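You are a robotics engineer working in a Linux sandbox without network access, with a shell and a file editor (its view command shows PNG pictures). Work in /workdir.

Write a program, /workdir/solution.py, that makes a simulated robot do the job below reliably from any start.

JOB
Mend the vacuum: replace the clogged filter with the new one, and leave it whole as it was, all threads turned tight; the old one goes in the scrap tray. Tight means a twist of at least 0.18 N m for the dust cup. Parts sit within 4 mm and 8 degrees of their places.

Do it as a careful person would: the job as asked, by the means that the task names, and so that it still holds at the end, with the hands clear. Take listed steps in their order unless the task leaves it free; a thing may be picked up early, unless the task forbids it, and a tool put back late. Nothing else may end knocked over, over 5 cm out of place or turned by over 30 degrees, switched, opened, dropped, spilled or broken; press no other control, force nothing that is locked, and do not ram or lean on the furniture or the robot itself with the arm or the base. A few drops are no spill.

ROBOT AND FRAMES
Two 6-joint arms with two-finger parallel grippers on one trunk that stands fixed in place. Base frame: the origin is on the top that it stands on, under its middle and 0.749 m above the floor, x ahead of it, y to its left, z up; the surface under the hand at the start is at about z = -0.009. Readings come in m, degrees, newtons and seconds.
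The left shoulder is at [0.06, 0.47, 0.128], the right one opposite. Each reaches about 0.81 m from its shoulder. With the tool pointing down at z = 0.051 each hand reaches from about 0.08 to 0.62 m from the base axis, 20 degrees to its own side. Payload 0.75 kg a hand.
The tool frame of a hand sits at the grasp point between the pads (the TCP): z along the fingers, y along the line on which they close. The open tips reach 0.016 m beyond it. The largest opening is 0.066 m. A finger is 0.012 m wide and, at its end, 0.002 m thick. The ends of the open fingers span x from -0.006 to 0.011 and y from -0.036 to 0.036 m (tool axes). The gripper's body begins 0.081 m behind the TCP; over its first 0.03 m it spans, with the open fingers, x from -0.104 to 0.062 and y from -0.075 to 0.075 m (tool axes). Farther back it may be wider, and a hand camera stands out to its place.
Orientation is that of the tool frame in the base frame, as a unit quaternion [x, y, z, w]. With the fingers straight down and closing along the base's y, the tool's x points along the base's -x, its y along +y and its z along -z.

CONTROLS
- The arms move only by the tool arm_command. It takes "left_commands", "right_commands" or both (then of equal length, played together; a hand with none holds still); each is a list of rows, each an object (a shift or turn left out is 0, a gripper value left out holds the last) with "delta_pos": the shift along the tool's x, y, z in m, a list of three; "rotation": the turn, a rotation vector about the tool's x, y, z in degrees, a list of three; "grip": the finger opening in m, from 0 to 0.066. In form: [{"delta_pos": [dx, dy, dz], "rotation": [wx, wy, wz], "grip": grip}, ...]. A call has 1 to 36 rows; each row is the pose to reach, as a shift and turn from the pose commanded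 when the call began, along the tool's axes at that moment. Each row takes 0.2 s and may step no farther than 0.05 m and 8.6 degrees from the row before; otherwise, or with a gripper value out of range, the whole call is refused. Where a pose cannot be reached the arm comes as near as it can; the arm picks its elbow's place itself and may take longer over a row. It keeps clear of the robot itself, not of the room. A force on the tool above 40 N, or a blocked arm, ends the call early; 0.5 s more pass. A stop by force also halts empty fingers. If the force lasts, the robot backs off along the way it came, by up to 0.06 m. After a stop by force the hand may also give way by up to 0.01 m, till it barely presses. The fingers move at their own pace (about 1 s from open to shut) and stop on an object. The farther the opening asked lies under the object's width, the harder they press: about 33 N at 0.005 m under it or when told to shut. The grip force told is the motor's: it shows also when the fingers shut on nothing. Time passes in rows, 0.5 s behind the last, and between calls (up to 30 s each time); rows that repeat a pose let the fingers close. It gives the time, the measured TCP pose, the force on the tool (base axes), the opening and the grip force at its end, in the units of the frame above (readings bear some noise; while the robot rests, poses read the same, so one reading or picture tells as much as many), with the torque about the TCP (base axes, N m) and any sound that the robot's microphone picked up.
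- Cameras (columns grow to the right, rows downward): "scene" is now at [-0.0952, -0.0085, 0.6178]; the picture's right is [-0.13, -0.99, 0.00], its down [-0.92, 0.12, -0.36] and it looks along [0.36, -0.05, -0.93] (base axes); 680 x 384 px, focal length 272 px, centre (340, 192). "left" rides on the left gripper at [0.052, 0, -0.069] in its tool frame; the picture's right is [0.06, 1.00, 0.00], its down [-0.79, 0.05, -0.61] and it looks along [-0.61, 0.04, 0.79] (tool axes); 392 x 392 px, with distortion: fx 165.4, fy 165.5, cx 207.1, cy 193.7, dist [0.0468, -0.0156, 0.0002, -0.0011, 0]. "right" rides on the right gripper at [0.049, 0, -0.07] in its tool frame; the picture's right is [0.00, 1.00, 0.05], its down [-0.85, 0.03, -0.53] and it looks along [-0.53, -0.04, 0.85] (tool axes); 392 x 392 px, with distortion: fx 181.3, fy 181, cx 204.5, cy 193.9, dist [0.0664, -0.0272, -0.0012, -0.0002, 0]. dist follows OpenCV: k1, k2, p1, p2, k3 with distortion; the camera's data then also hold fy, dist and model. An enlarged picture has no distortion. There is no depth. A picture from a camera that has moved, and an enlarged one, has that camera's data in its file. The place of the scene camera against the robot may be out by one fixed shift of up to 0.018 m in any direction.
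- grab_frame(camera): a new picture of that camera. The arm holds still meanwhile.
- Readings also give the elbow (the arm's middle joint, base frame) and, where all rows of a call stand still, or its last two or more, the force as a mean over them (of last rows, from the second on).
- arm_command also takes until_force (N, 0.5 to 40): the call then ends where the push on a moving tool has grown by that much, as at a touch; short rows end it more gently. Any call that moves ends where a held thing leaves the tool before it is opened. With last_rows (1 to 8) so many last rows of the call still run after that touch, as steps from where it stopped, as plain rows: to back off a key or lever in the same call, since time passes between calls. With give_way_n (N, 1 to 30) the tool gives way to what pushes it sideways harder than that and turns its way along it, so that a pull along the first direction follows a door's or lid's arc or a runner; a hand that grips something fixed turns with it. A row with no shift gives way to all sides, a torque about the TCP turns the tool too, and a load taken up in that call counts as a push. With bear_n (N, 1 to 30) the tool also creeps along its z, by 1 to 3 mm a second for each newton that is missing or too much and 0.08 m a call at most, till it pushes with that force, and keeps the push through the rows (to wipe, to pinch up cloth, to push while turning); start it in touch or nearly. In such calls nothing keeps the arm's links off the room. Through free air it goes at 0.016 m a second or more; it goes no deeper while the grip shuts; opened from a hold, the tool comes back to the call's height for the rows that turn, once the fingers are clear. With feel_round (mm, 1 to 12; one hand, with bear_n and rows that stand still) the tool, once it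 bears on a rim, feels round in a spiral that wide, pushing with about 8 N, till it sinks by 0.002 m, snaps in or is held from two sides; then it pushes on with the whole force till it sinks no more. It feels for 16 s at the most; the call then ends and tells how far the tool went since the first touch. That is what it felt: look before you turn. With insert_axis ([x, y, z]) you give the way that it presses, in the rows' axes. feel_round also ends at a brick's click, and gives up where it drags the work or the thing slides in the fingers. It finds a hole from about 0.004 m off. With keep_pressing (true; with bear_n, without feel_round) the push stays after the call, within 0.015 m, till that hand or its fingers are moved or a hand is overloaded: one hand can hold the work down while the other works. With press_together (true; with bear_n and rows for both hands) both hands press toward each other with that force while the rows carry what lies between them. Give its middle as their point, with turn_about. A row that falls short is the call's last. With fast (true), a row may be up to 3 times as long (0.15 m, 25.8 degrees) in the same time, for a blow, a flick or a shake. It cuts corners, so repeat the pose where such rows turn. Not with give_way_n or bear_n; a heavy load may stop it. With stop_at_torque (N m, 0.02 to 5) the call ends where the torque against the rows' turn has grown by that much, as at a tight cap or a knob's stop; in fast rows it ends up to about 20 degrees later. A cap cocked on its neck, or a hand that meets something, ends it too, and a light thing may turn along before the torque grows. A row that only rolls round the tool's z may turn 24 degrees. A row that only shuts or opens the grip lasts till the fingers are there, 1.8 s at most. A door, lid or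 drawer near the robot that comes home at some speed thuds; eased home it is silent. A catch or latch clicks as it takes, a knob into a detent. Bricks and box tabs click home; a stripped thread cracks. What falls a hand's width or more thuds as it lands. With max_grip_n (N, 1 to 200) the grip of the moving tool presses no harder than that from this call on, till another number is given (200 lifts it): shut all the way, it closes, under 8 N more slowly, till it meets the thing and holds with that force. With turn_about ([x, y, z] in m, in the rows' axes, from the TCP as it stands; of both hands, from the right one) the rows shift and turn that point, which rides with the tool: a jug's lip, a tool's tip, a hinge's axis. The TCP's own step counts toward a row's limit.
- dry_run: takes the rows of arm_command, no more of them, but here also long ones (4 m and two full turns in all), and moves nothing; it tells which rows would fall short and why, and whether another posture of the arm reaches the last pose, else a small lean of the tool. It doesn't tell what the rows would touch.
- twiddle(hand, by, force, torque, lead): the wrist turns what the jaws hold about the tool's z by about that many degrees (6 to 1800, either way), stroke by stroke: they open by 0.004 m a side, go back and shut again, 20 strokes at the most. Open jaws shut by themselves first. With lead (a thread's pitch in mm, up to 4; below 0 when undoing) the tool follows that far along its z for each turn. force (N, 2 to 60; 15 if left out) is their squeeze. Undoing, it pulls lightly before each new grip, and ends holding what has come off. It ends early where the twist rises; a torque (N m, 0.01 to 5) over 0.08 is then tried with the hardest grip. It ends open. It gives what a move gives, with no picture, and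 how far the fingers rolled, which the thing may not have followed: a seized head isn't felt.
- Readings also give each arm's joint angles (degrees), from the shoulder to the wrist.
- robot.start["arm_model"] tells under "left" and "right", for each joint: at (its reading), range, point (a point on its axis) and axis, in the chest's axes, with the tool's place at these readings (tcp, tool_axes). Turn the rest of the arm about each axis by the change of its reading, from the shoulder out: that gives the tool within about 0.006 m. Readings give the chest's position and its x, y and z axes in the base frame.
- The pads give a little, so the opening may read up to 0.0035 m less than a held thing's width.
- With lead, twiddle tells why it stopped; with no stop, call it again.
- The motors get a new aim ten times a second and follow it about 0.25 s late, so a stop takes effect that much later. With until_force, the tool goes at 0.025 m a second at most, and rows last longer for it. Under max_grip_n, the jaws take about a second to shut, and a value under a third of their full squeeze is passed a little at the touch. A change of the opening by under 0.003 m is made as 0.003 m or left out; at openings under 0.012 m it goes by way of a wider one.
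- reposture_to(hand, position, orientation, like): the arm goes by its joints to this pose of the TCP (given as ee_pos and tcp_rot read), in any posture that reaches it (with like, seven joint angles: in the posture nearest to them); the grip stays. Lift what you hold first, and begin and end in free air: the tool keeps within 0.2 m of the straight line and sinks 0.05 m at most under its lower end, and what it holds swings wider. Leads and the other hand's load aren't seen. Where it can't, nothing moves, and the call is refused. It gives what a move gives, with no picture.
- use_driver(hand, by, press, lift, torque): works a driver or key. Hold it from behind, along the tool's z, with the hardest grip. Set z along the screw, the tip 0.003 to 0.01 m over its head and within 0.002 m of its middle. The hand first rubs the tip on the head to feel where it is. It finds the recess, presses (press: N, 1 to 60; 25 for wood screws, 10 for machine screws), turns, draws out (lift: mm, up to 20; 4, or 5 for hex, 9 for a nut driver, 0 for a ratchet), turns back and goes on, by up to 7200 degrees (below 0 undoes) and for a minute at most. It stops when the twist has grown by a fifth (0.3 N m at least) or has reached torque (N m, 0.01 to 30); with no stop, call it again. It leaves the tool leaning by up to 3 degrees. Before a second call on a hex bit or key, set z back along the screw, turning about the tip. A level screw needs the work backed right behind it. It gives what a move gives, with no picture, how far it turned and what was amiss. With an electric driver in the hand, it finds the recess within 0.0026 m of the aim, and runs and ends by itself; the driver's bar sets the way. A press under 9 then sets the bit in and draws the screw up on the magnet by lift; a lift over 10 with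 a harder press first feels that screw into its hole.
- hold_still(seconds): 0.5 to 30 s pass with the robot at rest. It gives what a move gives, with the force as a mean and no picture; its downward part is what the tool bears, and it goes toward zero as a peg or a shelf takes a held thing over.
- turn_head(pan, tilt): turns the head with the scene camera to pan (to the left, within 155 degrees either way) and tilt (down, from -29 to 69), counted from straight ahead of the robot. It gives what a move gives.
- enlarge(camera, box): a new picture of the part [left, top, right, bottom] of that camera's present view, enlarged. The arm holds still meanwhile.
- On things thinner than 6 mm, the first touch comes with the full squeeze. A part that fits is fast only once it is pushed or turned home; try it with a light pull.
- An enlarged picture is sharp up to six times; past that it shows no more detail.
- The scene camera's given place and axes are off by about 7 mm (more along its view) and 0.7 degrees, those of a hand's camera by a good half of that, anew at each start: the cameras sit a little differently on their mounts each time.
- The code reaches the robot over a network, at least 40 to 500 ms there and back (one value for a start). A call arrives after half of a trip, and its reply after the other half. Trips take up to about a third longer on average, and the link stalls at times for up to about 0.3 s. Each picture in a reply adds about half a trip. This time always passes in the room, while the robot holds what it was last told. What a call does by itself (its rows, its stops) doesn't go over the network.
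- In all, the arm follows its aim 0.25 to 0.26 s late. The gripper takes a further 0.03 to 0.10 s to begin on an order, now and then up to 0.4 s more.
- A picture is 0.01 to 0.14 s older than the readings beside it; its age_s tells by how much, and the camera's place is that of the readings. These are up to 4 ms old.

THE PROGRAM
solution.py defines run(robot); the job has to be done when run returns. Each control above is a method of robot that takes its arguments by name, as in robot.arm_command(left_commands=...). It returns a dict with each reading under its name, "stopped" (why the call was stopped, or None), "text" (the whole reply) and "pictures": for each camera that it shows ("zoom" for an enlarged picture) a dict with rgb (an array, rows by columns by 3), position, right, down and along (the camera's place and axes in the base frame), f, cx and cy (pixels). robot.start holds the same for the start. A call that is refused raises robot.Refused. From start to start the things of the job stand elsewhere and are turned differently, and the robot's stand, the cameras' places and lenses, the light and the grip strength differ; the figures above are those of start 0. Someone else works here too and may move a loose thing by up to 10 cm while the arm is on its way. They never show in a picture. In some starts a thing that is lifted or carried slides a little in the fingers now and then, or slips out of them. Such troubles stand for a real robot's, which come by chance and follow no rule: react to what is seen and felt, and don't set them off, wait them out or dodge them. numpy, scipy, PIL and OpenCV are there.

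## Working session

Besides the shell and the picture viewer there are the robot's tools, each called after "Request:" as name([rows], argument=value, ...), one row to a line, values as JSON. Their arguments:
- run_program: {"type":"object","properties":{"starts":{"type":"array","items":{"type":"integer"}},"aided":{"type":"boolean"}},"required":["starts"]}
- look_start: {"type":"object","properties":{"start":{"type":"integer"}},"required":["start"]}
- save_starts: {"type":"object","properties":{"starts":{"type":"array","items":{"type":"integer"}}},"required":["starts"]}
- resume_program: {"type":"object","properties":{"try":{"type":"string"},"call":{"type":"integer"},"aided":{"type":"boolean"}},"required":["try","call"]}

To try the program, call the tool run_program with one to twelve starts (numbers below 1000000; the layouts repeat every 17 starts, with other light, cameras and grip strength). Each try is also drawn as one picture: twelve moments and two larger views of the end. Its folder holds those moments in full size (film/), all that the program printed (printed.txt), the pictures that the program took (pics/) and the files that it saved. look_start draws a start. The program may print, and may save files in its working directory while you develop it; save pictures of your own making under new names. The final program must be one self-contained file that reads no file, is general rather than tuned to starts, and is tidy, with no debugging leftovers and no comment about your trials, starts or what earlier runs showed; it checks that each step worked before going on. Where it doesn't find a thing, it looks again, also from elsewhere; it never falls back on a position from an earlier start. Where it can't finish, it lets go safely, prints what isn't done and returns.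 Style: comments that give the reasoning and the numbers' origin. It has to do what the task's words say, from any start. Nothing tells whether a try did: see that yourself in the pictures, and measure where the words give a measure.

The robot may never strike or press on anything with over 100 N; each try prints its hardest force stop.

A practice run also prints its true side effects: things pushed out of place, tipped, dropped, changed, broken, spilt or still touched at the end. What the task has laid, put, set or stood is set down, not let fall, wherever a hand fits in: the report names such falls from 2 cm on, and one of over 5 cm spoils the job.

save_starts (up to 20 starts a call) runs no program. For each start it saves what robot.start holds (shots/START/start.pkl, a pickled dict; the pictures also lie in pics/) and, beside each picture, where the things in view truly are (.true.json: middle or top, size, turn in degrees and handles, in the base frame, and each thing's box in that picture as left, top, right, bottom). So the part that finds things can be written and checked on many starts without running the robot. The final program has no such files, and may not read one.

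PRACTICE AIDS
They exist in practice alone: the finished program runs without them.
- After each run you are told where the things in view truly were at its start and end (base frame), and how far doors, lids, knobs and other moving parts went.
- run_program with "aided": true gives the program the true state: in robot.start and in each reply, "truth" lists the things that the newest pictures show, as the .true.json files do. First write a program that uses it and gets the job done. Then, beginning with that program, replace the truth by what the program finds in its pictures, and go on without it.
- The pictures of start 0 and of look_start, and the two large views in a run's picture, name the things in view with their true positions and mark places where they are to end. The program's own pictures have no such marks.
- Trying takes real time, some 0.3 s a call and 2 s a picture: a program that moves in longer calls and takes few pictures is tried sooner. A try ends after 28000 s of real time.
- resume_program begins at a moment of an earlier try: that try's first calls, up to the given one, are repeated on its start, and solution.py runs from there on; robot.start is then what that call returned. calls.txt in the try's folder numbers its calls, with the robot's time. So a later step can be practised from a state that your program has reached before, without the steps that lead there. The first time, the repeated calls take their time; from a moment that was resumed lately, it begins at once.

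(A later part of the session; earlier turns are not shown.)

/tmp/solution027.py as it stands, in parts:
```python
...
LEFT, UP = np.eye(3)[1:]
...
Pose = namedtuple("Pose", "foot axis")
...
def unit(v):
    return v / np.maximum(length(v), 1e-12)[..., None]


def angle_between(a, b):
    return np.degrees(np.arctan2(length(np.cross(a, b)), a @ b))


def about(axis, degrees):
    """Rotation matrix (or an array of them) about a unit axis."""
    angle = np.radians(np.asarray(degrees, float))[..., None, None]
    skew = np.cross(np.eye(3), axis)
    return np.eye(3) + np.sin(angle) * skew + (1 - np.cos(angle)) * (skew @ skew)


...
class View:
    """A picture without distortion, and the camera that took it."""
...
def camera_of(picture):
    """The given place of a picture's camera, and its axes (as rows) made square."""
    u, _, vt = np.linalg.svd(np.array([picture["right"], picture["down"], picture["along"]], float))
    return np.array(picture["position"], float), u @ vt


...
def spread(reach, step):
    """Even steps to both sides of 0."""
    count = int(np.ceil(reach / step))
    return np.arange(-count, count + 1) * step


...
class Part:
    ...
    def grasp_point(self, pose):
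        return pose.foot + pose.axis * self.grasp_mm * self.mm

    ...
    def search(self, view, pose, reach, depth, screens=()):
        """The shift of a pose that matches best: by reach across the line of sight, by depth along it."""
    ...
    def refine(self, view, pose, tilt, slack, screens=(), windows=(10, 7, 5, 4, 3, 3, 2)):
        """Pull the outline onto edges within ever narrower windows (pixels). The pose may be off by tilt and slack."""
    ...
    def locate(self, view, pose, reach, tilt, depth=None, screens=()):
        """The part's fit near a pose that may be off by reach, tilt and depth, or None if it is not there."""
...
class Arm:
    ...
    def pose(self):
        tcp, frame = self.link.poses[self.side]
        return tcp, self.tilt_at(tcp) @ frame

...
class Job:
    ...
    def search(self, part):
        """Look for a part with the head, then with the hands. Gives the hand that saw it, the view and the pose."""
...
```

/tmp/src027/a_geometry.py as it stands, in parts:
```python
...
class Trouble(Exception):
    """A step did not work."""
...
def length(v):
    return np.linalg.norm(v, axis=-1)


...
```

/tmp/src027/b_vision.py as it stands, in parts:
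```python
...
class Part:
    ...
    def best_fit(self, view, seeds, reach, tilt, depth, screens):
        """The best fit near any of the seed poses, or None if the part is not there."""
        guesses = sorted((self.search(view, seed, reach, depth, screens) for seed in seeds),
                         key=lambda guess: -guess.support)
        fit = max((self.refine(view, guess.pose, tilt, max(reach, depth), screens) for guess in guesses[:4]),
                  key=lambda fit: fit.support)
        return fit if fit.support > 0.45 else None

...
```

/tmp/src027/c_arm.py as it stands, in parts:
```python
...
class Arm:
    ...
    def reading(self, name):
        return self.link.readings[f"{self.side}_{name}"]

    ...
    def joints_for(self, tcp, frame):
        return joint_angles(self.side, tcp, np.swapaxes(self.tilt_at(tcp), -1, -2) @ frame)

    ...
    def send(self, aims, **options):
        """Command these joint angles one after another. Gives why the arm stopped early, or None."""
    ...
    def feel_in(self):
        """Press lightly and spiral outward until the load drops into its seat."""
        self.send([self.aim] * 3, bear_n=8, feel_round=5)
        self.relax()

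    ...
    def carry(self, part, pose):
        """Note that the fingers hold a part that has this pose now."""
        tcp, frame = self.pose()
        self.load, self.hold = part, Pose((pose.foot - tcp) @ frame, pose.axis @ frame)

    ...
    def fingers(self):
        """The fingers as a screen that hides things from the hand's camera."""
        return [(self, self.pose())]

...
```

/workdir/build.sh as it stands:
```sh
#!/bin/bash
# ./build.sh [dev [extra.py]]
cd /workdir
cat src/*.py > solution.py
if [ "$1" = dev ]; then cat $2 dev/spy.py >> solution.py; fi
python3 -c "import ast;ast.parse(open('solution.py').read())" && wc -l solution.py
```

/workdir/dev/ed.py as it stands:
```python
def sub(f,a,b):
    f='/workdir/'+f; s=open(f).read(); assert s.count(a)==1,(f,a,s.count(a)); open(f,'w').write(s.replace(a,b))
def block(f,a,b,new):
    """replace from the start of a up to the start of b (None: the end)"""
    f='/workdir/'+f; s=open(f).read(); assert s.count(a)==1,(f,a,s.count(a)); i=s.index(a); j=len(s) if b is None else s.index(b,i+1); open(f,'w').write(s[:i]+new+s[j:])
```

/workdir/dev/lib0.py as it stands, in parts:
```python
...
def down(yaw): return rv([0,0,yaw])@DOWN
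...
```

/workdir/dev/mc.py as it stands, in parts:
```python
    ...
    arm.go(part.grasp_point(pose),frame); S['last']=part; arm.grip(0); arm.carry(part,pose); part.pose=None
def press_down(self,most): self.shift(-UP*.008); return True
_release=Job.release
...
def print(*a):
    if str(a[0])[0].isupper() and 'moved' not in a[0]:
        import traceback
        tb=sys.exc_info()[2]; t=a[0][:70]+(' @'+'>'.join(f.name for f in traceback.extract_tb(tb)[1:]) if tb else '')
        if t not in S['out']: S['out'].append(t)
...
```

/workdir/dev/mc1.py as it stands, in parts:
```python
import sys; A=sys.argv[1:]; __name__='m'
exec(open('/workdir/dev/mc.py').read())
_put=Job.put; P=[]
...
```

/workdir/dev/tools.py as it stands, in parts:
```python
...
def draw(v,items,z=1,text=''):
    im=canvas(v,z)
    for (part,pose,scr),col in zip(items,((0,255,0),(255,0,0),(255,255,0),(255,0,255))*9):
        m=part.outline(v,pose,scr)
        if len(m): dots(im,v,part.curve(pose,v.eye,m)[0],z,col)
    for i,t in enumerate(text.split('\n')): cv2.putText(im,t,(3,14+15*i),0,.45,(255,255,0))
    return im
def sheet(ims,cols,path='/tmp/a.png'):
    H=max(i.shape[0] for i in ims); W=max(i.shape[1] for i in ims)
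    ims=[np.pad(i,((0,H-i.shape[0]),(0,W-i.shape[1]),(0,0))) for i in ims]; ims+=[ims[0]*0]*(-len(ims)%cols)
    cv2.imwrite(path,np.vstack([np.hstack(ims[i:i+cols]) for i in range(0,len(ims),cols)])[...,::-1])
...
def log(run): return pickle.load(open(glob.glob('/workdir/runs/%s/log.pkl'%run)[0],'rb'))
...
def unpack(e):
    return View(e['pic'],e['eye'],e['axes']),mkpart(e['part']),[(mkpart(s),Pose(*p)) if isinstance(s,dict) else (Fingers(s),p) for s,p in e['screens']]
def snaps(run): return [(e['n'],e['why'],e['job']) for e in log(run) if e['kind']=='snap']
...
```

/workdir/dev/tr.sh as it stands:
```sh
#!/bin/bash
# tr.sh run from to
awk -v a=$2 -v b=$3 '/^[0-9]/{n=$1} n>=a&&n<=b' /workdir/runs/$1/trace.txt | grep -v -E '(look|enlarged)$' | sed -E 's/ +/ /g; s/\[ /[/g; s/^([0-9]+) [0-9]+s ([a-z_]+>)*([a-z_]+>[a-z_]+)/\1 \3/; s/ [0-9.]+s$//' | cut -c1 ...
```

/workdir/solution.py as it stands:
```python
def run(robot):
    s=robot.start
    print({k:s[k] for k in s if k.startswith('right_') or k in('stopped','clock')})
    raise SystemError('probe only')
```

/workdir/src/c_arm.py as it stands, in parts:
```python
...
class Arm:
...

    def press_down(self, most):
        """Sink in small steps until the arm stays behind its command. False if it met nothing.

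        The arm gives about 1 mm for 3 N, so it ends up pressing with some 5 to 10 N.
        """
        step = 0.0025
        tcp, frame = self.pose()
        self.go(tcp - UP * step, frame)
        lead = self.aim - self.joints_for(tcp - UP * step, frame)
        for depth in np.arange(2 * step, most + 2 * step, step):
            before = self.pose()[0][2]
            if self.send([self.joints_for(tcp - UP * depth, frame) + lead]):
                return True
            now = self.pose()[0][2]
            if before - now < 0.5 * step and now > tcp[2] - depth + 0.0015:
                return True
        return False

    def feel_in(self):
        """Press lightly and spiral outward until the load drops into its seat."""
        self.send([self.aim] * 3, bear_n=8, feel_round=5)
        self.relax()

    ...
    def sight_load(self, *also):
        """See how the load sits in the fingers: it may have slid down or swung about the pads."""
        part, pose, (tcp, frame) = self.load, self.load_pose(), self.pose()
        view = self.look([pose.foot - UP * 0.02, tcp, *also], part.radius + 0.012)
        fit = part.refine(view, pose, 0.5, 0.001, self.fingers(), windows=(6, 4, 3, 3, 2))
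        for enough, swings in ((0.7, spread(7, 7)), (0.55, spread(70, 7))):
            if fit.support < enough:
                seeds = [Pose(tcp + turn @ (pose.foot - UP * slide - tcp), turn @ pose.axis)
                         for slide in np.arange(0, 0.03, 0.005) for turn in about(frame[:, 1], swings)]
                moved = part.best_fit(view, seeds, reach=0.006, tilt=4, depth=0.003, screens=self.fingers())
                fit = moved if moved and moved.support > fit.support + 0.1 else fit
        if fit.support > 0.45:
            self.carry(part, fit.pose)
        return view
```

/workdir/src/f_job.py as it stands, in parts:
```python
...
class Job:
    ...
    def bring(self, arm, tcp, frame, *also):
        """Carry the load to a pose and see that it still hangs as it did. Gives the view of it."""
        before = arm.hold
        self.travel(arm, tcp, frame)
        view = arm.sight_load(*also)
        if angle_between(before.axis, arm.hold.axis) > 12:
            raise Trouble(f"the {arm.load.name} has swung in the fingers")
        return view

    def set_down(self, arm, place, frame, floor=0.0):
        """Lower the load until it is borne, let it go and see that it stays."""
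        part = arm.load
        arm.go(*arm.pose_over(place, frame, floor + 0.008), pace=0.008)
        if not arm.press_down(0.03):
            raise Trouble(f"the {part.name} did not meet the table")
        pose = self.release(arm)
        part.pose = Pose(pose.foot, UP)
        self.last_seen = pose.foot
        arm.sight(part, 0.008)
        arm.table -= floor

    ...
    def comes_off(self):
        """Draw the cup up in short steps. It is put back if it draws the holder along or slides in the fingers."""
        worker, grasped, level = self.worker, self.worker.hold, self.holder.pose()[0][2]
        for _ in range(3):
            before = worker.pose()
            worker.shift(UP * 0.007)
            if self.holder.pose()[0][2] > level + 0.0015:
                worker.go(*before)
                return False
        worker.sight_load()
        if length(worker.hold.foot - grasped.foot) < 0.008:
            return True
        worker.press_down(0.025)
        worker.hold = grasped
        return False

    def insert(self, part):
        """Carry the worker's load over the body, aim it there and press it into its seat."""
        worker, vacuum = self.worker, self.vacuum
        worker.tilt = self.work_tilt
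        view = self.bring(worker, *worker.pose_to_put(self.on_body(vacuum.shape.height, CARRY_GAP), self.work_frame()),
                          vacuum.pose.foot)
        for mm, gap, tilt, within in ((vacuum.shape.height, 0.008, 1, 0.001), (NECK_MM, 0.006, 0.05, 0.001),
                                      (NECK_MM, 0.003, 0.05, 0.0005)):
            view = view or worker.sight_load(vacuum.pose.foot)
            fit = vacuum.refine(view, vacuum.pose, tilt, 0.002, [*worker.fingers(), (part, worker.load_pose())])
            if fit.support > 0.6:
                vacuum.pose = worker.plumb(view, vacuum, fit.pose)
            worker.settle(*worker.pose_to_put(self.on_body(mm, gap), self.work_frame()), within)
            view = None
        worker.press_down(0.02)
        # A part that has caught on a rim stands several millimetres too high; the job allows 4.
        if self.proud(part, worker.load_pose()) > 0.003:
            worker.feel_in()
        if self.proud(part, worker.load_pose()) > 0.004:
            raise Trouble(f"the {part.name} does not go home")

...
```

```bash
cd /workdir; cp /tmp/solution027.py solution.py; sed -n 20,60p dev/tools.py; cat > /tmp/f.py <<'E'
exec(open('/workdir/dev/tools.py').read())
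def V(r,n):
    j=json.load(open('/workdir/runs/%s/pics/%03d_zoom.json'%(r,n))); j['rgb']=cv2.imread('/workdir/runs/%s/pics/%03d_zoom.png'%(r,n))[...,::-1]
    return View(j,*camera_of(j))
j=pickle.loads([x for n,w,x in snaps('028_start211') if 'get_ready' in w][0]); p=j.vacuum; print(p.scale)
v=V('027_start211',37); f=p.locate(v,Pose(np.array([.056,-.216,0]),UP),.015,6); print(f); ims=[draw(v,[(p,f.pose,())])]
P0=f.pose
for n in (41,44):
    v=V('027_start211',n); v0=V('027_start211',41)
    y=v.axes[0]*[1,1,0]; y=unit(y); g=p.grasp_point(P0)+v.eye-v0.eye+UP*.03
    seeds=[Pose(g+t@(P0.foot+v.eye-v0.eye+UP*(.03-s)-g),t@P0.axis) for s in np.arange(0,.045,.005) for t in about(y,spread(30,3.5))]
    gs=sorted((p.search(v,s,.012,.003) for s in seeds),key=lambda g:-g.support)
    fs=sorted((p.refine(v,g.pose,4,.006) for g in gs[:10]),key=lambda g:-g.support)
    for f in fs[:4]: print(n,f.support,f.pose.foot-P0.foot-(v.eye-v0.eye),angle_between(f.pose.axis,P0.axis),p.grasp_point(f.pose)-g)
    ims.append(draw(v,[(p,fs[0].pose,())]))
sheet(ims,3)
E
python3 /tmp/f.py; dev/tr.sh 028_start211 22 50
```

```text
def layout(s): return {t['name']:t for f in glob.glob('/workdir/shots/%d/pics/*.true.json'%(s%17)) for t in json.load(open(f))['things']}
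def true_scale(T): return (T['vacuum body']['size'][2]+T['dust cup']['size'][2]+T['steel filter cage']['size'][2])/.2371
def log(run): return pickle.load(open(glob.glob('/workdir/runs/%s/log.pkl'%run)[0],'rb'))
class Fingers:
    hides=Arm.hides
    def __init__(s,w): s.w=w
    def reading(s,n): return s.w
def mkpart(d):
    h=round(d['height']); n=d['name']
    sh=(VACUUM if h>170 else BODY if h<100 else BODY.under(CAGE,92,True) if h>132 else BODY.under(FILTER,84,True)) if n=='vacuum' else CUP if 'cup' in n else CAGE if 'cage' in n else BODY if 'body' in n else FILTER
    p=Part(n,sh,d['grasp']); p.scale=d['scale']; return p
def unpack(e):
    return View(e['pic'],e['eye'],e['axes']),mkpart(e['part']),[(mkpart(s),Pose(*p)) if isinstance(s,dict) else (Fingers(s),p) for s,p in e['screens']]
def snaps(run): return [(e['n'],e['why'],e['job']) for e in log(run) if e['kind']=='snap']
def thaw(run,n): return pickle.loads([j for m,w,j in snaps(run) if m==n][0])
1.0431726977315146
Fit(pose=Pose(foot=array([ 0.0502, -0.2153,  0.0012]), axis=array([ 0.0089, -0.0054,  0.9999])), support=0.7763886)
41 0.63593924 [-0.0001 -0.0026  0.0033] 2.626966008117778 [-0.0014 -0.0082 -0.0269]
41 0.6237493 [-0.0003 -0.0025  0.0033] 2.627127686787047 [-0.0014 -0.0082 -0.0269]
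41 0.6217054 [-0.0003 -0.0025  0.0033] 2.630118388892734 [-0.0014 -0.0082 -0.0269]
41 0.61767054 [-0.0003 -0.0025  0.0033] 2.6282039178924697 [-0.0014 -0.0082 -0.0269]
44 0.66284055 [ 0.0001 -0.0018  0.0034] 2.8369288929033227 [-0.0013 -0.0078 -0.0267]
44 0.6574533 [ 0.0001 -0.0018  0.0034] 2.8370890998077605 [-0.0013 -0.0078 -0.0267]
44 0.65254474 [-0.0002 -0.0018  0.0035] 2.8312237101290454 [-0.0014 -0.0078 -0.0267]
44 0.65030473 [ 0.0001 -0.0018  0.0034] 2.836332546642538 [-0.0013 -0.0078 -0.0267]
22 hover>travel r [59.6 -216.9 229.3] F[0 1 7] T-0.01 w66.0 g0
 fit vacuum: q0.82 foot [52.2 -213.9 -2.7] d [-6.4 3.5 3.3] ax [0.5 -0.3]
25 hover>go r [54.6 -215.2 222.3] F[1 2 6] T0.02 w66.0 g0
 fit vacuum: q0.78 foot [54.2 -214.9 -2.6] d [-0.1 0.2 0.2] ax [-0. 0.]
27 hover>travel r [53.8 -216. 231.6] F[0 -8 -9] T-0.01 w66.0 g0
 fit vacuum: q0.79 foot [54.2 -214.9 -2.7] d [0.1 -0. -0.2] ax [0. -0.]
29 clasp>go r [53.2 -214.7 165.6] F[-1 1 6] T0.01 w66.0 g0
 fit vacuum: q0.78 foot [53.9 -214.6 -2.5] d [-0.4 0.5 0.2] ax [-0. 0.]
32 clasp>go r [53.4 -214.3 124.4] F[0 0 7] T0.03 w66.0 g0
 fit vacuum: q0.79 foot [53.9 -214.1 -2.3] d [-0. 0.5 0.2] ax [-0. -0.]
35 clasp>grip r [53.4 -214.3 124.4] F[0 1 7] T0.05 w52.0 g27
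36 shift>go r [53.6 -214.6 152.4] F[-1 1 -13] T-0.03 w52.0 g27 {body [56 -216 73] t0 y-33.0} {cage [56 -216 143] t0 y-33.0} {dust cup [56 -216 161] t0 y-33.0} {clogged filter [56 -216 136] t0 y-33.0}
 fit vacuum: q0.80 foot [53.6 -215. 25.4] d [0.7 0.3 -0.2] ax [-0. 0.1]
38 bring>travel r [163.8 -106. 151.4] F[-5 -12 -8] T-0.04 w52.0 g27 {body [165 -108 72] t0 y-33.0} {cage [165 -108 142] t0 y-33.0} {dust cup [165 -108 160] t0 y-33.0} {clogged filter [165 -108 135] t0 y-33.0}
 fit vacuum: q0.81 foot [163.9 -106.5 24.3] d [0.2 -0.1 -0.1] ax [0. 0.1]
40 set_down>go r [166. -105.5 130.6] F[0 2 4] T0.03 w52.0 g27 {body [168 -107 52] t0 y-33.0} {cage [168 -107 121] t0 y-33.0} {dust cup [168 -107 140] t0 y-33.0} {clogged filter [168 -107 115] t0 y-33.0}
41 press_down>go r [165.8 -105.8 126.5] F[1 2 3] T0.07 w52.0 g26 {body [167 -108 47] t0 y-33.0} {cage [168 -108 117] t0 y-33.0} {dust cup [168 -108 135] t0 y-33.0} {clogged filter [168 -108 110] t0 y-33.0}
42 set_down>press_down r [165.7 -106. 124.2] F[2 2 4] T0.08 w52.0 g27 {body [167 -108 45] t0 y-33.0} {cage [167 -108 115] t0 y-33.0} {dust cup [167 -108 133] t0 y-33.0} {clogged filter [167 -108 108] t0 y-33.0}
43 set_down>press_down r [165.7 -105.6 124.2] F[1 4 16] T0.02 w52.0 g27
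44 set_down>press_down r [166.1 -104.7 124.4] F[1 4 17] T0.02 w52.0 g27 {body [168 -107 46] t1 y-33.0} {clogged filter [168 -106 109] t1 y-33.0}
45 release>grip r [166. -104.7 124.5] F[1 -1 0] T0.01 w66.0 g0 {body [167 -108 45] t0 y-33.0} {cage [167 -108 115] t0 y-32.0} {dust cup [167 -108 133] t0 y-33.0} {clogged filter [167 -109 108] t0 y-33.0}
46 release>go r [166.7 -104.8 220.2] F[0 -1 -9] T0.04 w66.0 g0
 fit vacuum: q0.81 foot [166.4 -107.2 -2.8] d [0.2 -2.9 -0.2] ax [-0. 0.1]
48 rest>travel r [298.9 -471. 329.1] F[-9 2 -11] T-0.01 w66.0 g0
49 hold_body>travel l [102.4 238.4 333.7] F[0 7 -8] T0.02 w66.0 g0
50 hold_body>reposture l [149.7 -20.1 171.7] F[2 -3 6] T-0.03 w66.0 g0
```

View /tmp/a.png

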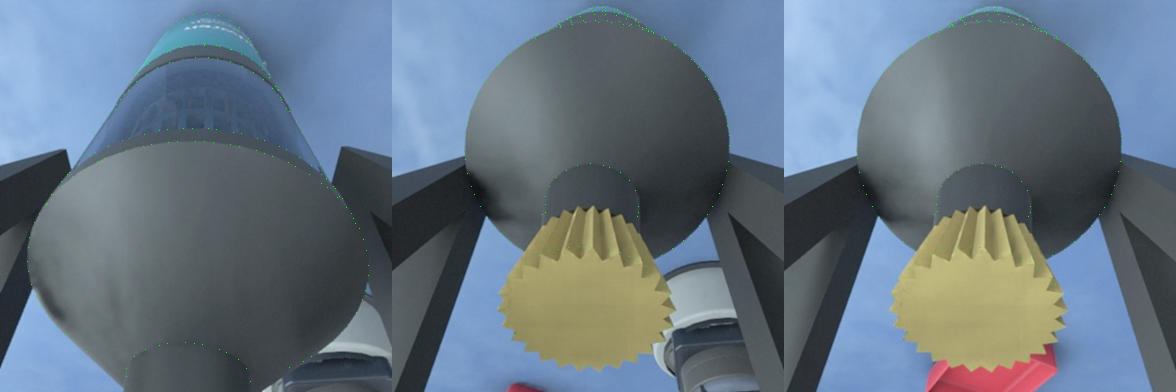

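```bash
cd /workdir; diff -q solution.py /tmp/solution027.py; cat > /tmp/g.py <<'E'
exec(open('/workdir/dev/tools.py').read())
import collections
R=[];PD=[]
for d in sorted(glob.glob('/workdir/runs/02[3-8]_start*/log.pkl')):
    r=d.split('/')[-2]; L=log(r); G=collections.defaultdict(list)
    for e in L:
        if e['kind']=='fit' and 'sight_load' in e['where']: G[e['n']].append(e)
    for n,es in G.items():
        s=[e['fit'][1] if e['fit'] else 0 for e in es]
        R.append((r,n,es[0]['part']['name'],es[0]['where'],s,es))
    cur=None;prev=None
    for e in L:
        if e['kind']!='call' or e['name']!='arm_command': continue
        h='left' if 'left_commands' in e['args'] else 'right'
        rec=(e['rep'][h+'_ee_pos'][2],e['rep'][h+'_wrist_force'][2])
        if 'press_down' in e['where']:
            if cur is None: cur=[prev]; PD.append((r,e['n'],e['where'],cur))
            cur.append(rec)
        else: cur=None
        prev=rec
pickle.dump([x for x in R if len(x[4])>1],open('/tmp/sl.pkl','wb')); pickle.dump(PD,open('/tmp/pd.pkl','wb'))
print(len(R),'sight_loads; first fit <0.7:',sum(len(x[4])>1 for x in R))
for x in R:
    if x[4][0]<.55: print(x[0],x[1],x[2],x[3][-34:],np.round(x[4],2),[np.round(1000*(e['fit'][0][0]-x[5][0]['ref'][0])) for e in x[5][1:] if e['fit']])
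E
python3 /tmp/g.py
```

```text
1319 sight_loads; first fit <0.7: 117
023_start18 100 dust cup emove>unscrew>comes_off>sight_load [0.51 0.72] [array([ 1., -1.,  3.])]
023_start18 221 cage install>insert>sight_load [0.45 0.81] [array([-0., -1., -4.])]
023_start18 397 clogged filter scrap>stage>take>lift>sight_load [0.21 0.77] [array([ 0., -0.,  0.])]
023_start18 515 clogged filter scrap>stage>take>lift>sight_load [0.25 0.73] [array([ 0., -0.,  0.])]
023_start18 539 clogged filter scrap>stage>take>lift>sight_load [0.25 0.75] [array([ 0., -1.,  0.])]
023_start18 662 clogged filter scrap>stage>take>lift>sight_load [0.24 0.74] [array([ 0., -1.,  1.])]
023_start18 739 clogged filter scrap>stage>take>lift>sight_load [0.22 0.8 ] [array([ 0., -1.,  0.])]
023_start20 100 dust cup emove>unscrew>comes_off>sight_load [0.29 0.76] [array([ 2., -1.,  1.])]
023_start28 212 clogged filter remove>lift>sight_load [0.34 0.87] [array([ 0.,  0., -2.])]
023_start28 318 dust cup install>insert>bring>sight_load [0.41 0.8 ] [array([ 1., -2., -4.])]
023_start30 147 cage remove>put>bring>sight_load [0.54 0.71] [array([ 1., -0., -1.])]
023_start30 169 clogged filter remove>put>bring>sight_load [0.36 0.89] [array([ 0.,  0., -3.])]
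023_start31 114 dust cup emove>unscrew>comes_off>sight_load [0.24 0.79] [array([ 2., -1.,  1.])]
023_start35 118 dust cup emove>unscrew>comes_off>sight_load [0.17 0.8 ] [array([-0., -0., -9.])]
023_start35 135 dust cup remove>put>bring>sight_load [0.49 0.53 0.53] [array([ 0.,  1., -3.]), array([ 0.,  1., -3.])]
023_start35 266 dust cup install>take>lift>sight_load [0.2  0.73] [array([ -0.,  -3., -21.])]
023_start35 323 dust cup install>insert>bring>sight_load [0.51 0.78] [array([ 0., -1., -3.])]
023_start36 230 cage install>insert>sight_load [0.52 0.55 0.53] [array([ 3., -4., -8.]), array([  2.,  -6., -23.])]
024_start39 99 dust cup emove>unscrew>comes_off>sight_load [0.37 0.77] [array([ 2., -1., -2.])]
024_start39 378 clogged filter scrap>take>lift>sight_load [0.21 0.78] [array([0., 0., 0.])]
024_start41 139 dust cup remove>put>bring>sight_load [0.4  0.84] [array([-0., -2., -1.])]
024_start41 291 dust cup install>insert>bring>sight_load [0.44 0.55] [array([-1.,  1., -3.])]
024_start41 295 dust cup install>insert>sight_load [0.53 0.76] [array([ 2., -2., -1.])]
024_start42 458 vacuum tidy>take>lift>sight_load [0.13 0.82] [array([ 12.,  -4., -25.])]
024_start42 486 vacuum tidy>take>lift>sight_load [0.19 0.8 ] [array([ -3.,  -2., -29.])]
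024_start43 141 dust cup emove>unscrew>comes_off>sight_load [0.27 0.72] [array([ 1., -1., -0.])]
024_start46 44 vacuum _ready>set_up>take>lift>sight_load [0.16 0.83] [array([ -1.,  -4., -19.])]
024_start46 163 dust cup emove>unscrew>comes_off>sight_load [0.21 0.76] [array([ 1., -1., -1.])]
024_start47 119 dust cup emove>unscrew>comes_off>sight_load [0.33 0.73] [array([ 1., -0., -1.])]
024_start47 235 cage install>take>lift>sight_load [0.47 0.74] [array([-1., -1., -0.])]
024_start47 387 clogged filter scrap>take>lift>sight_load [0.22 0.72] [array([-1.,  0., -0.])]
024_start49 139 dust cup emove>unscrew>comes_off>sight_load [0.4  0.71] [array([ 2., -0.,  2.])]
024_start51 280 dust cup install>take>lift>sight_load [0.17 0.79] [array([  3.,   2., -21.])]
024_start52 132 cage remove>lift>sight_load [0.54 0.64] [array([ 1., -2., -3.])]
024_start52 387 clogged filter scrap>take>lift>sight_load [0.24 0.75] [array([2., 0., 1.])]
025_start42 40 vacuum get_ready>set_up>take>sight_load [0.1 0.  0. ] []
025_start42 43 vacuum _ready>set_up>put>bring>sight_load [0.09 0.52 0.52] [array([ -1.,  -5., -26.]), array([ -1.,  -5., -26.])]
025_start42 171 dust cup emove>unscrew>comes_off>sight_load [0.3  0.78] [array([ 1., -2.,  1.])]
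025_start42 225 clogged filter remove>put>bring>sight_load [0.28 0.83] [array([-0.,  0., -2.])]
025_start46 45 vacuum get_ready>set_up>take>sight_load [0.17 0.81] [array([ -0.,  -3., -25.])]
025_start46 160 dust cup emove>unscrew>comes_off>sight_load [0.32 0.75] [array([ 1., -1., -0.])]
025_start55 128 dust cup emove>unscrew>comes_off>sight_load [0.54 0.   0.  ] []
025_start55 135 dust cup remove>put>bring>sight_load [0.38 0.82] [array([-1., -2., -5.])]
025_start58 127 dust cup emove>unscrew>comes_off>sight_load [0.33 0.77] [array([ 2., -1.,  1.])]
025_start58 130 dust cup remove>lift>sight_load [0.3  0.68] [array([  1.,  -1., -17.])]
025_start62 152 dust cup emove>unscrew>comes_off>sight_load [0.14 0.77] [array([ 1.,  0., -8.])]
025_start62 166 dust cup emove>unscrew>comes_off>sight_load [0.35 0.7 ] [array([-0.,  1.,  1.])]
025_start62 198 cage remove>put>bring>sight_load [0.4 0.7] [array([  1.,   0., -13.])]
025_start63 40 vacuum get_ready>set_up>take>sight_load [0.11 0.69] [array([ -1.,  -2., -18.])]
025_start63 145 dust cup emove>unscrew>comes_off>sight_load [0.35 0.73] [array([ 1., -1., -0.])]
025_start68 149 dust cup emove>unscrew>comes_off>sight_load [0.42 0.72] [array([-0., -0.,  1.])]
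025_start68 292 dust cup install>insert>bring>sight_load [0.24 0.49 0.49] [array([ -0.,  -3., -23.]), array([ -0.,  -3., -23.])]
025_start68 294 dust cup install>insert>sight_load [0.47 0.53 0.53] [array([1., 6., 1.]), array([1., 6., 1.])]
025_start68 297 dust cup install>insert>sight_load [0.52 0.48 0.48] [array([-1.,  2.,  2.]), array([-1.,  2.,  2.])]
025_start70 128 cage remove>put>bring>sight_load [0.4  0.75] [array([-0., -0., -2.])]
026_start71 106 dust cup emove>unscrew>comes_off>sight_load [0.24 0.81] [array([ 2., -1.,  2.])]
026_start74 107 dust cup remove>put>bring>sight_load [0.53 0.84] [array([-1., -1., -2.])]
026_start74 246 dust cup install>take>sight_load [0.43 0.59] [array([-1.,  0., -5.])]
026_start75 122 dust cup emove>unscrew>comes_off>sight_load [0.27 0.77] [array([ 1., -1.,  0.])]
026_start75 241 cage install>insert>sight_load [0.53 0.85] [array([-0., -0., -3.])]
026_start75 266 dust cup install>insert>bring>sight_load [0.22 0.72] [array([  1.,  -2., -21.])]
026_start76 67 new filter t_ready>stage>put>bring>sight_load [0.26 0.93] [array([ 1.,  0., -6.])]
026_start78 130 dust cup emove>unscrew>comes_off>sight_load [0.48 0.78] [array([1., 0., 0.])]
026_start81 119 dust cup emove>unscrew>comes_off>sight_load [0.47 0.77] [array([0., 0., 1.])]
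026_start82 162 dust cup emove>unscrew>comes_off>sight_load [0.25 0.79] [array([ 2., -1., -0.])]
026_start85 448 vacuum tidy>take>sight_load [0.3 0.8] [array([ -2.,   2., -30.])]
028_start214 136 dust cup emove>unscrew>comes_off>sight_load [0.37 0.75] [array([ 1., -0.,  2.])]
028_start214 189 clogged filter remove>put>bring>sight_load [0.35 0.87] [array([ 0.,  0., -4.])]
```

```bash
cd /workdir; cat > /tmp/h.py <<'E'
import pickle,numpy as np
PD=pickle.load(open('/tmp/pd.pkl','rb')); print(len(PD))
np.set_printoptions(precision=1,suppress=True,linewidth=200)
first=np.array([c[1][1] for *_,c in PD]); last=np.array([c[-1][1] for *_,c in PD]); pre=np.array([c[0][1] for *_,c in PD])
P=[0,1,5,25,50,75,95,99,100]
print('pre',np.percentile(pre,P)); print('first',np.percentile(first,P)); print('last',np.percentile(last,P)); print('last-first',np.percentile(last-first,P))
# steps that were followed by another full step: surely free or sliding
free=[(c[i][1]-c[1][1],c[i][1]) for *_,c in PD for i in range(2,len(c)-1) if c[i][0]-c[i+1][0]>.0018]
print('free rise',np.percentile([f[0] for f in free],P),'abs',np.percentile([f[1] for f in free],P))
print('steps',np.bincount([len(c)-1 for *_,c in PD]))
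for r,n,w,c in PD:
    c=np.array(c)
    if len(c)>8 or c[:,1].max()>27 or any(c[i][1]-c[1][1]>7 and c[i][0]-c[i+1][0]>.0018 for i in range(2,len(c)-1)): print(r,n,w[:22],-np.diff(c[:,0])*1000,c[:,1].round().astype(int))
E
python3 /tmp/h.py
```

```text
479
pre [-11.4  -3.7   0.8   3.6   5.    5.8   6.8   7.6   8.4]
first [-1.   1.6  2.8  4.4  5.4  6.   9.2 13.7 16.9]
last [ 7.1  7.8  9.1 12.6 15.  17.6 21.  25.2 28.5]
last-first [ 0.   1.9  3.3  6.6  9.7 12.5 16.2 18.8 23. ]
free rise [-1.9 -1.7 -1.1 -0.3  0.2  0.8  2.   4.   8.4] abs [ 3.   3.6  4.3  5.2  5.8  6.3  7.3  8.  13.3]
steps [  0   0  58  58 183 110  58  11   1]
023_start38 369 install>insert>press_d [2.4 2.7 2.4 2.9 2.3 2.4 1.4 0.1] [ 5  5  6  5  5  5  5  9 17]
024_start47 393 scrap>set_down>press_d [ 2.5  1.2 -0. ] [ 6  6 14 28]
025_start46 319 install>insert>press_d [3.2 0.5 3.1 2.2 0.6] [ 4  5 13  6 10 11]
```

```bash
cd /workdir; cat > /tmp/k.py <<'E'
exec(open('/workdir/dev/tools.py').read())
R=pickle.load(open('/tmp/sl.pkl','rb')); ims=[]
for r,n,name,w,s,es in R:
    if (r[:3]+r[9:],n) not in (('02542',40),('02542',43),('02568',292),('02568',297),('02335',135),('02336',230),('02555',128),('02441',291)): continue
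    v,p,scr=unpack(es[0]); tcp,frame=scr[0][1]; pose=Pose(*es[0]['ref'])
    seeds=[Pose(tcp+t@(pose.foot-UP*sl-tcp),t@pose.axis) for sl in np.arange(0,.036,.005) for t in about(frame[:,1],spread(14,3.5))]
    gs=sorted((p.search(v,x,.01,.003,scr) for x in seeds),key=lambda g:-g.support)
    fs=[p.refine(v,g.pose,4,.006,scr) for g in gs[:10]]; f=max(fs,key=lambda f:f.support)
    print(r,n,np.round([x.support for x in fs],2),np.round(1000*(f.pose.foot-pose.foot)),angle_between(f.pose.axis,pose.axis))
    ims.append(draw(v,[(p,f.pose,scr)],1,'%s %d %.2f'%(r,n,f.support)))
sheet(ims,4)
E
python3 /tmp/k.py
```

```text
023_start35 135 [0.87 0.87 0.87 0.52 0.53 0.53 0.52 0.44 0.42 0.87] [ 1. -2. -4.] 3.790219834853494
023_start36 230 [0.61 0.54 0.6  0.56 0.54 0.44 0.54 0.48 0.61 0.68] [ -0.  -2. -20.] 3.558871838922342
024_start41 291 [0.75 0.75 0.75 0.55 0.5  0.55 0.4  0.4  0.7  0.41] [ 1. -2. -4.] 3.109833636028211
025_start42 40 [0.74 0.75 0.73 0.41 0.43 0.74 0.32 0.5  0.27 0.56] [  1.  -2. -28.] 3.153900278230834
025_start42 43 [0.59 0.69 0.69 0.69 0.58 0.52 0.33 0.69 0.56 0.4 ] [ -0.  -5. -28.] 1.7822446555498017
025_start55 128 [0.77 0.41 0.76 0.42 0.37 0.76 0.39 0.42 0.34 0.34] [ 2. -1. -0.] 1.5194054431453259
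025_start68 292 [0.71 0.71 0.45 0.49 0.49 0.71 0.46 0.48 0.72 0.56] [ -1.   0. -22.] 2.856473466891519
025_start68 297 [0.48 0.43 0.4  0.39 0.47 0.43 0.4  0.45 0.41 0.49] [2. 4. 3.] 2.689071311071247
```

View /tmp/a.png

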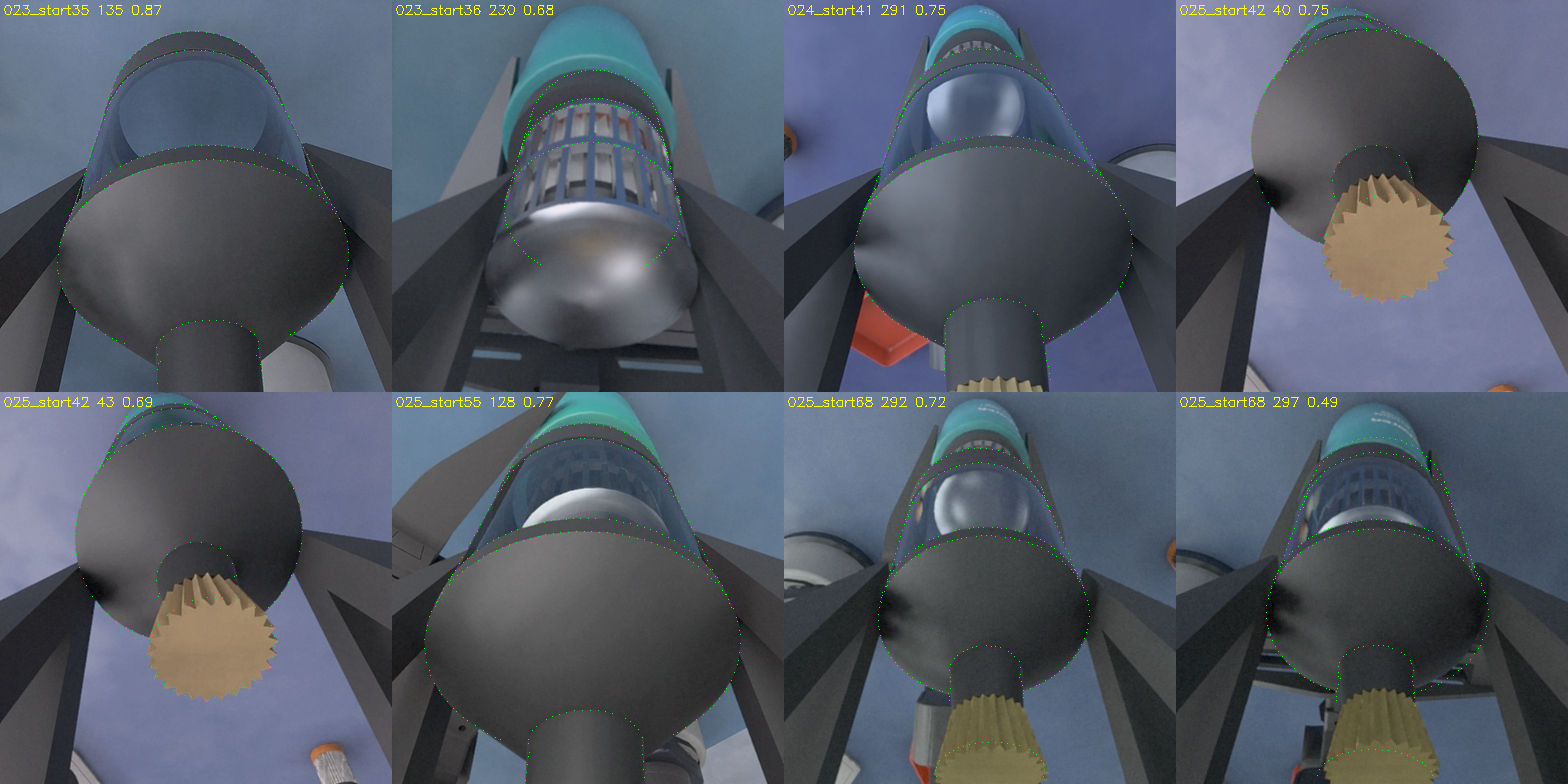

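```bash
cd /workdir; cat > /tmp/k2.py <<'E'
exec(open('/workdir/dev/tools.py').read())
R=pickle.load(open('/tmp/sl.pkl','rb')); ims=[]
for r,n,name,w,s,es in R:
    v,p,scr=unpack(es[0]); tcp,frame=scr[0][1]; pose=Pose(*es[0]['ref'])
    old=es[0]['fit']
    for e in es[1:]:
        if e['fit'] and e['fit'][1]>old[1]+.1: old=e['fit']
    fit=Fit(Pose(*es[0]['fit'][0]),es[0]['fit'][1]); S=[fit.support]; t0=time.time()
    for enough,slides,swings in ((0.7,3,spread(7,3.5)),(0.5,8,spread(10,3.5)),(0.5,6,spread(70,7))):
        if fit.support<enough:
            seeds=[Pose(tcp+t@(pose.foot-UP*.005*sl-tcp),t@pose.axis) for sl in range(slides) for t in about(frame[:,1],swings)]
            m=p.best_fit(v,seeds,reach=0.008,tilt=4,depth=0.003,screens=scr); S.append(m.support if m else 0)
            fit=m if m and m.support>fit.support+.1 else fit
    if length(fit.pose.foot-old[0][0])>.0012 or length(fit.pose.foot-pose.foot)>.007 or fit.support<.6:
        print(r,n,name,np.round(S,2),np.round(1000*(fit.pose.foot-pose.foot)),'old %.2f'%old[1],np.round(1000*(old[0][0]-pose.foot)),'%.1fs'%(time.time()-t0))
E
python3 /tmp/k2.py
```

```text
023_start17 297 cage [0.7  0.78] [-0.  0.  0.] old 0.88 [-0.  0. -2.] 0.7s
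023_start30 147 cage [0.54 0.8 ] [ 0. -0. -4.] old 0.71 [ 1. -0. -1.] 0.8s
023_start35 118 dust cup [0.17 0.8 ] [-0. -0. -9.] old 0.80 [-0. -0. -9.] 0.6s
023_start35 135 dust cup [0.49 0.87] [ 1. -2. -4.] old 0.49 [-0.  1.  0.] 0.6s
023_start35 266 dust cup [0.2  0.73] [ -0.  -3. -21.] old 0.73 [ -0.  -3. -21.] 0.6s
023_start36 126 cage [0.67 0.79] [-0. -1. -0.] old 0.81 [-0. -1. -2.] 0.7s
024_start41 291 dust cup [0.44 0.75] [ 1. -2. -4.] old 0.55 [-1.  1. -3.] 0.6s
024_start42 458 vacuum [0.13 0.   0.47 0.81] [ 12.  -4. -25.] old 0.82 [ 12.  -4. -25.] 5.2s
024_start42 486 vacuum [0.19 0.   0.8 ] [ -3.  -2. -29.] old 0.80 [ -3.  -2. -29.] 1.6s
024_start46 44 vacuum [0.16 0.5  0.82] [ -1.  -4. -19.] old 0.83 [ -1.  -4. -19.] 1.4s
024_start47 235 cage [0.47 0.78] [ 1. -1. -3.] old 0.74 [-1. -1. -0.] 0.8s
024_start47 387 clogged filter [0.22 0.74] [-3.  0.  0.] old 0.72 [-1.  0. -0.] 1.6s
024_start51 280 dust cup [0.17 0.79] [  3.   2. -21.] old 0.79 [  3.   2. -21.] 0.7s
024_start52 132 cage [0.54 0.75] [ 1. -1. -5.] old 0.64 [ 1. -2. -3.] 0.8s
024_start52 134 cage [0.63 0.82] [ 0.  2. -1.] old 0.63 [ 0. -0. -0.] 0.7s
025_start42 40 vacuum [0.1  0.   0.74] [  1.  -2. -28.] old 0.10 [-0.  0.  0.] 1.6s
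025_start42 43 vacuum [0.09 0.   0.69] [ -0.  -5. -28.] old 0.52 [ -1.  -5. -26.] 1.6s
025_start46 45 vacuum [0.17 0.5 ] [ -0.  -4. -21.] old 0.81 [ -0.  -3. -25.] 0.5s
025_start55 128 dust cup [0.54 0.77] [ 2. -1. -0.] old 0.54 [1. 0. 0.] 0.7s
025_start58 130 dust cup [0.3  0.68] [  1.  -1. -17.] old 0.68 [  1.  -1. -17.] 0.7s
025_start62 152 dust cup [0.14 0.77] [ 1.  0. -8.] old 0.77 [ 1.  0. -8.] 0.7s
025_start62 198 cage [0.4  0.69] [-1. -2. -5.] old 0.70 [  1.   0. -13.] 0.7s
025_start63 40 vacuum [0.11 0.71] [ -1.  -2. -18.] old 0.69 [ -1.  -2. -18.] 0.5s
025_start68 292 dust cup [0.24 0.47 0.71] [ -1.   0. -22.] old 0.49 [ -0.  -3. -23.] 2.3s
025_start68 294 dust cup [0.47 0.7 ] [-1.  3.  1.] old 0.47 [-0. -0.  0.] 0.3s
025_start68 297 dust cup [0.52 0.48] [-0.  1.  1.] old 0.52 [-0.  1.  1.] 0.3s
025_start70 128 cage [0.4  0.71] [-0. -1. -2.] old 0.75 [-0. -0. -2.] 0.9s
026_start74 220 cage [0.65 0.8 ] [-0. -0. -1.] old 0.84 [ 0.  0. -0.] 0.7s
026_start74 246 dust cup [0.43 0.85] [-2. -2. -5.] old 0.59 [-1.  0. -5.] 0.7s
026_start75 266 dust cup [0.22 0.72] [  1.  -2. -21.] old 0.72 [  1.  -2. -21.] 0.6s
026_start85 448 vacuum [0.3 0.  0.8] [ -2.   2. -30.] old 0.80 [ -2.   2. -30.] 1.6s
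```

```bash
cd /workdir; cat > /tmp/e.py <<'E'
exec(open('/workdir/dev/ed.py').read())
A,B,C,D,P,J=('src/%s.py'%n for n in 'a_geometry b_vision c_arm d_bench e_plan f_job'.split())
block(C,'    def press_down(self, most):','    def feel_in(self):','''    def press_down(self):
        """Sink in small steps until the load is borne: the arm stays behind its command, or feels a push.

        The arm gives about 1 mm for 3 N, so it ends up pressing with some 5 to 10 N. A weak grip may
        slide down a smooth load instead; that shows in the force, of which the joints' friction makes up to 8 N.
        """
        step = 0.0025
        tcp, frame = self.pose()
        self.go(tcp - UP * step, frame)
        lead = self.aim - self.joints_for(tcp - UP * step, frame)
        for depth in np.arange(2 * step, 0.04, step):
            before = self.pose()[0][2]
            stopped = self.send([self.joints_for(tcp - UP * depth, frame) + lead])
            now = self.pose()[0][2]
            behind = before - now < 0.5 * step and now > tcp[2] - depth + 0.0015
            if stopped or behind or self.reading("wrist_force")[2] > 14:
                return
        raise Trouble(f"the {self.load.name} met nothing to stand on")

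''')
block(C,'        for enough, swings in ((0.7','        return view\n','''        # Small changes are tried first, because a part's rings may also match like rings farther down.
        for enough, farthest, swings in ((0.7, 0.011, spread(7, 3.5)), (0.6, 0.036, spread(10, 3.5)),
                                         (0.55, 0.026, spread(70, 7))):
            if fit.support < enough:
                seeds = [Pose(tcp + turn @ (pose.foot - UP * slide - tcp), turn @ pose.axis)
                         for slide in np.arange(0, farthest, 0.005) for turn in about(frame[:, 1], swings)]
                moved = part.best_fit(view, seeds, reach=0.008, tilt=4, depth=0.003, screens=self.fingers())
                fit = moved if moved and moved.support > fit.support + 0.1 else fit
        # A load that cannot be made out is taken to hang by the fingertips, which is the safer mistake.
        hanging = Pose(tcp - pose.axis * (part.grasp_mm * part.mm + 0.02), pose.axis)
        self.carry(part, fit.pose if fit.support > 0.45 else hanging)
''')
sub(J,'''        if not arm.press_down(0.03):
            raise Trouble(f"the {part.name} did not meet the table")
''','''        arm.press_down()
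''')
sub(J,'worker.press_down(0.025)','worker.press_down()')
sub(J,'worker.press_down(0.02)','worker.press_down()')
sub('dev/mc.py','def press_down(self,most)','def press_down(self)')
E
python3 /tmp/e.py; awk 'length>120{print FILENAME":"FNR": "length}' src/*.py
cat > dev/extra.py <<'E'

_top = Job.top_up
def _top_up(self):
    ok = _top(self); print("top up", ok); return ok
Job.top_up = _top_up
_proud = Job.proud
def _pr(self, part, pose):
    p = _proud(self, part, pose); print("proud", part.name, round(p, 4)); return p
Job.proud = _pr
E
./build.sh dev dev/extra.py
```

```text
1946 solution.py
```

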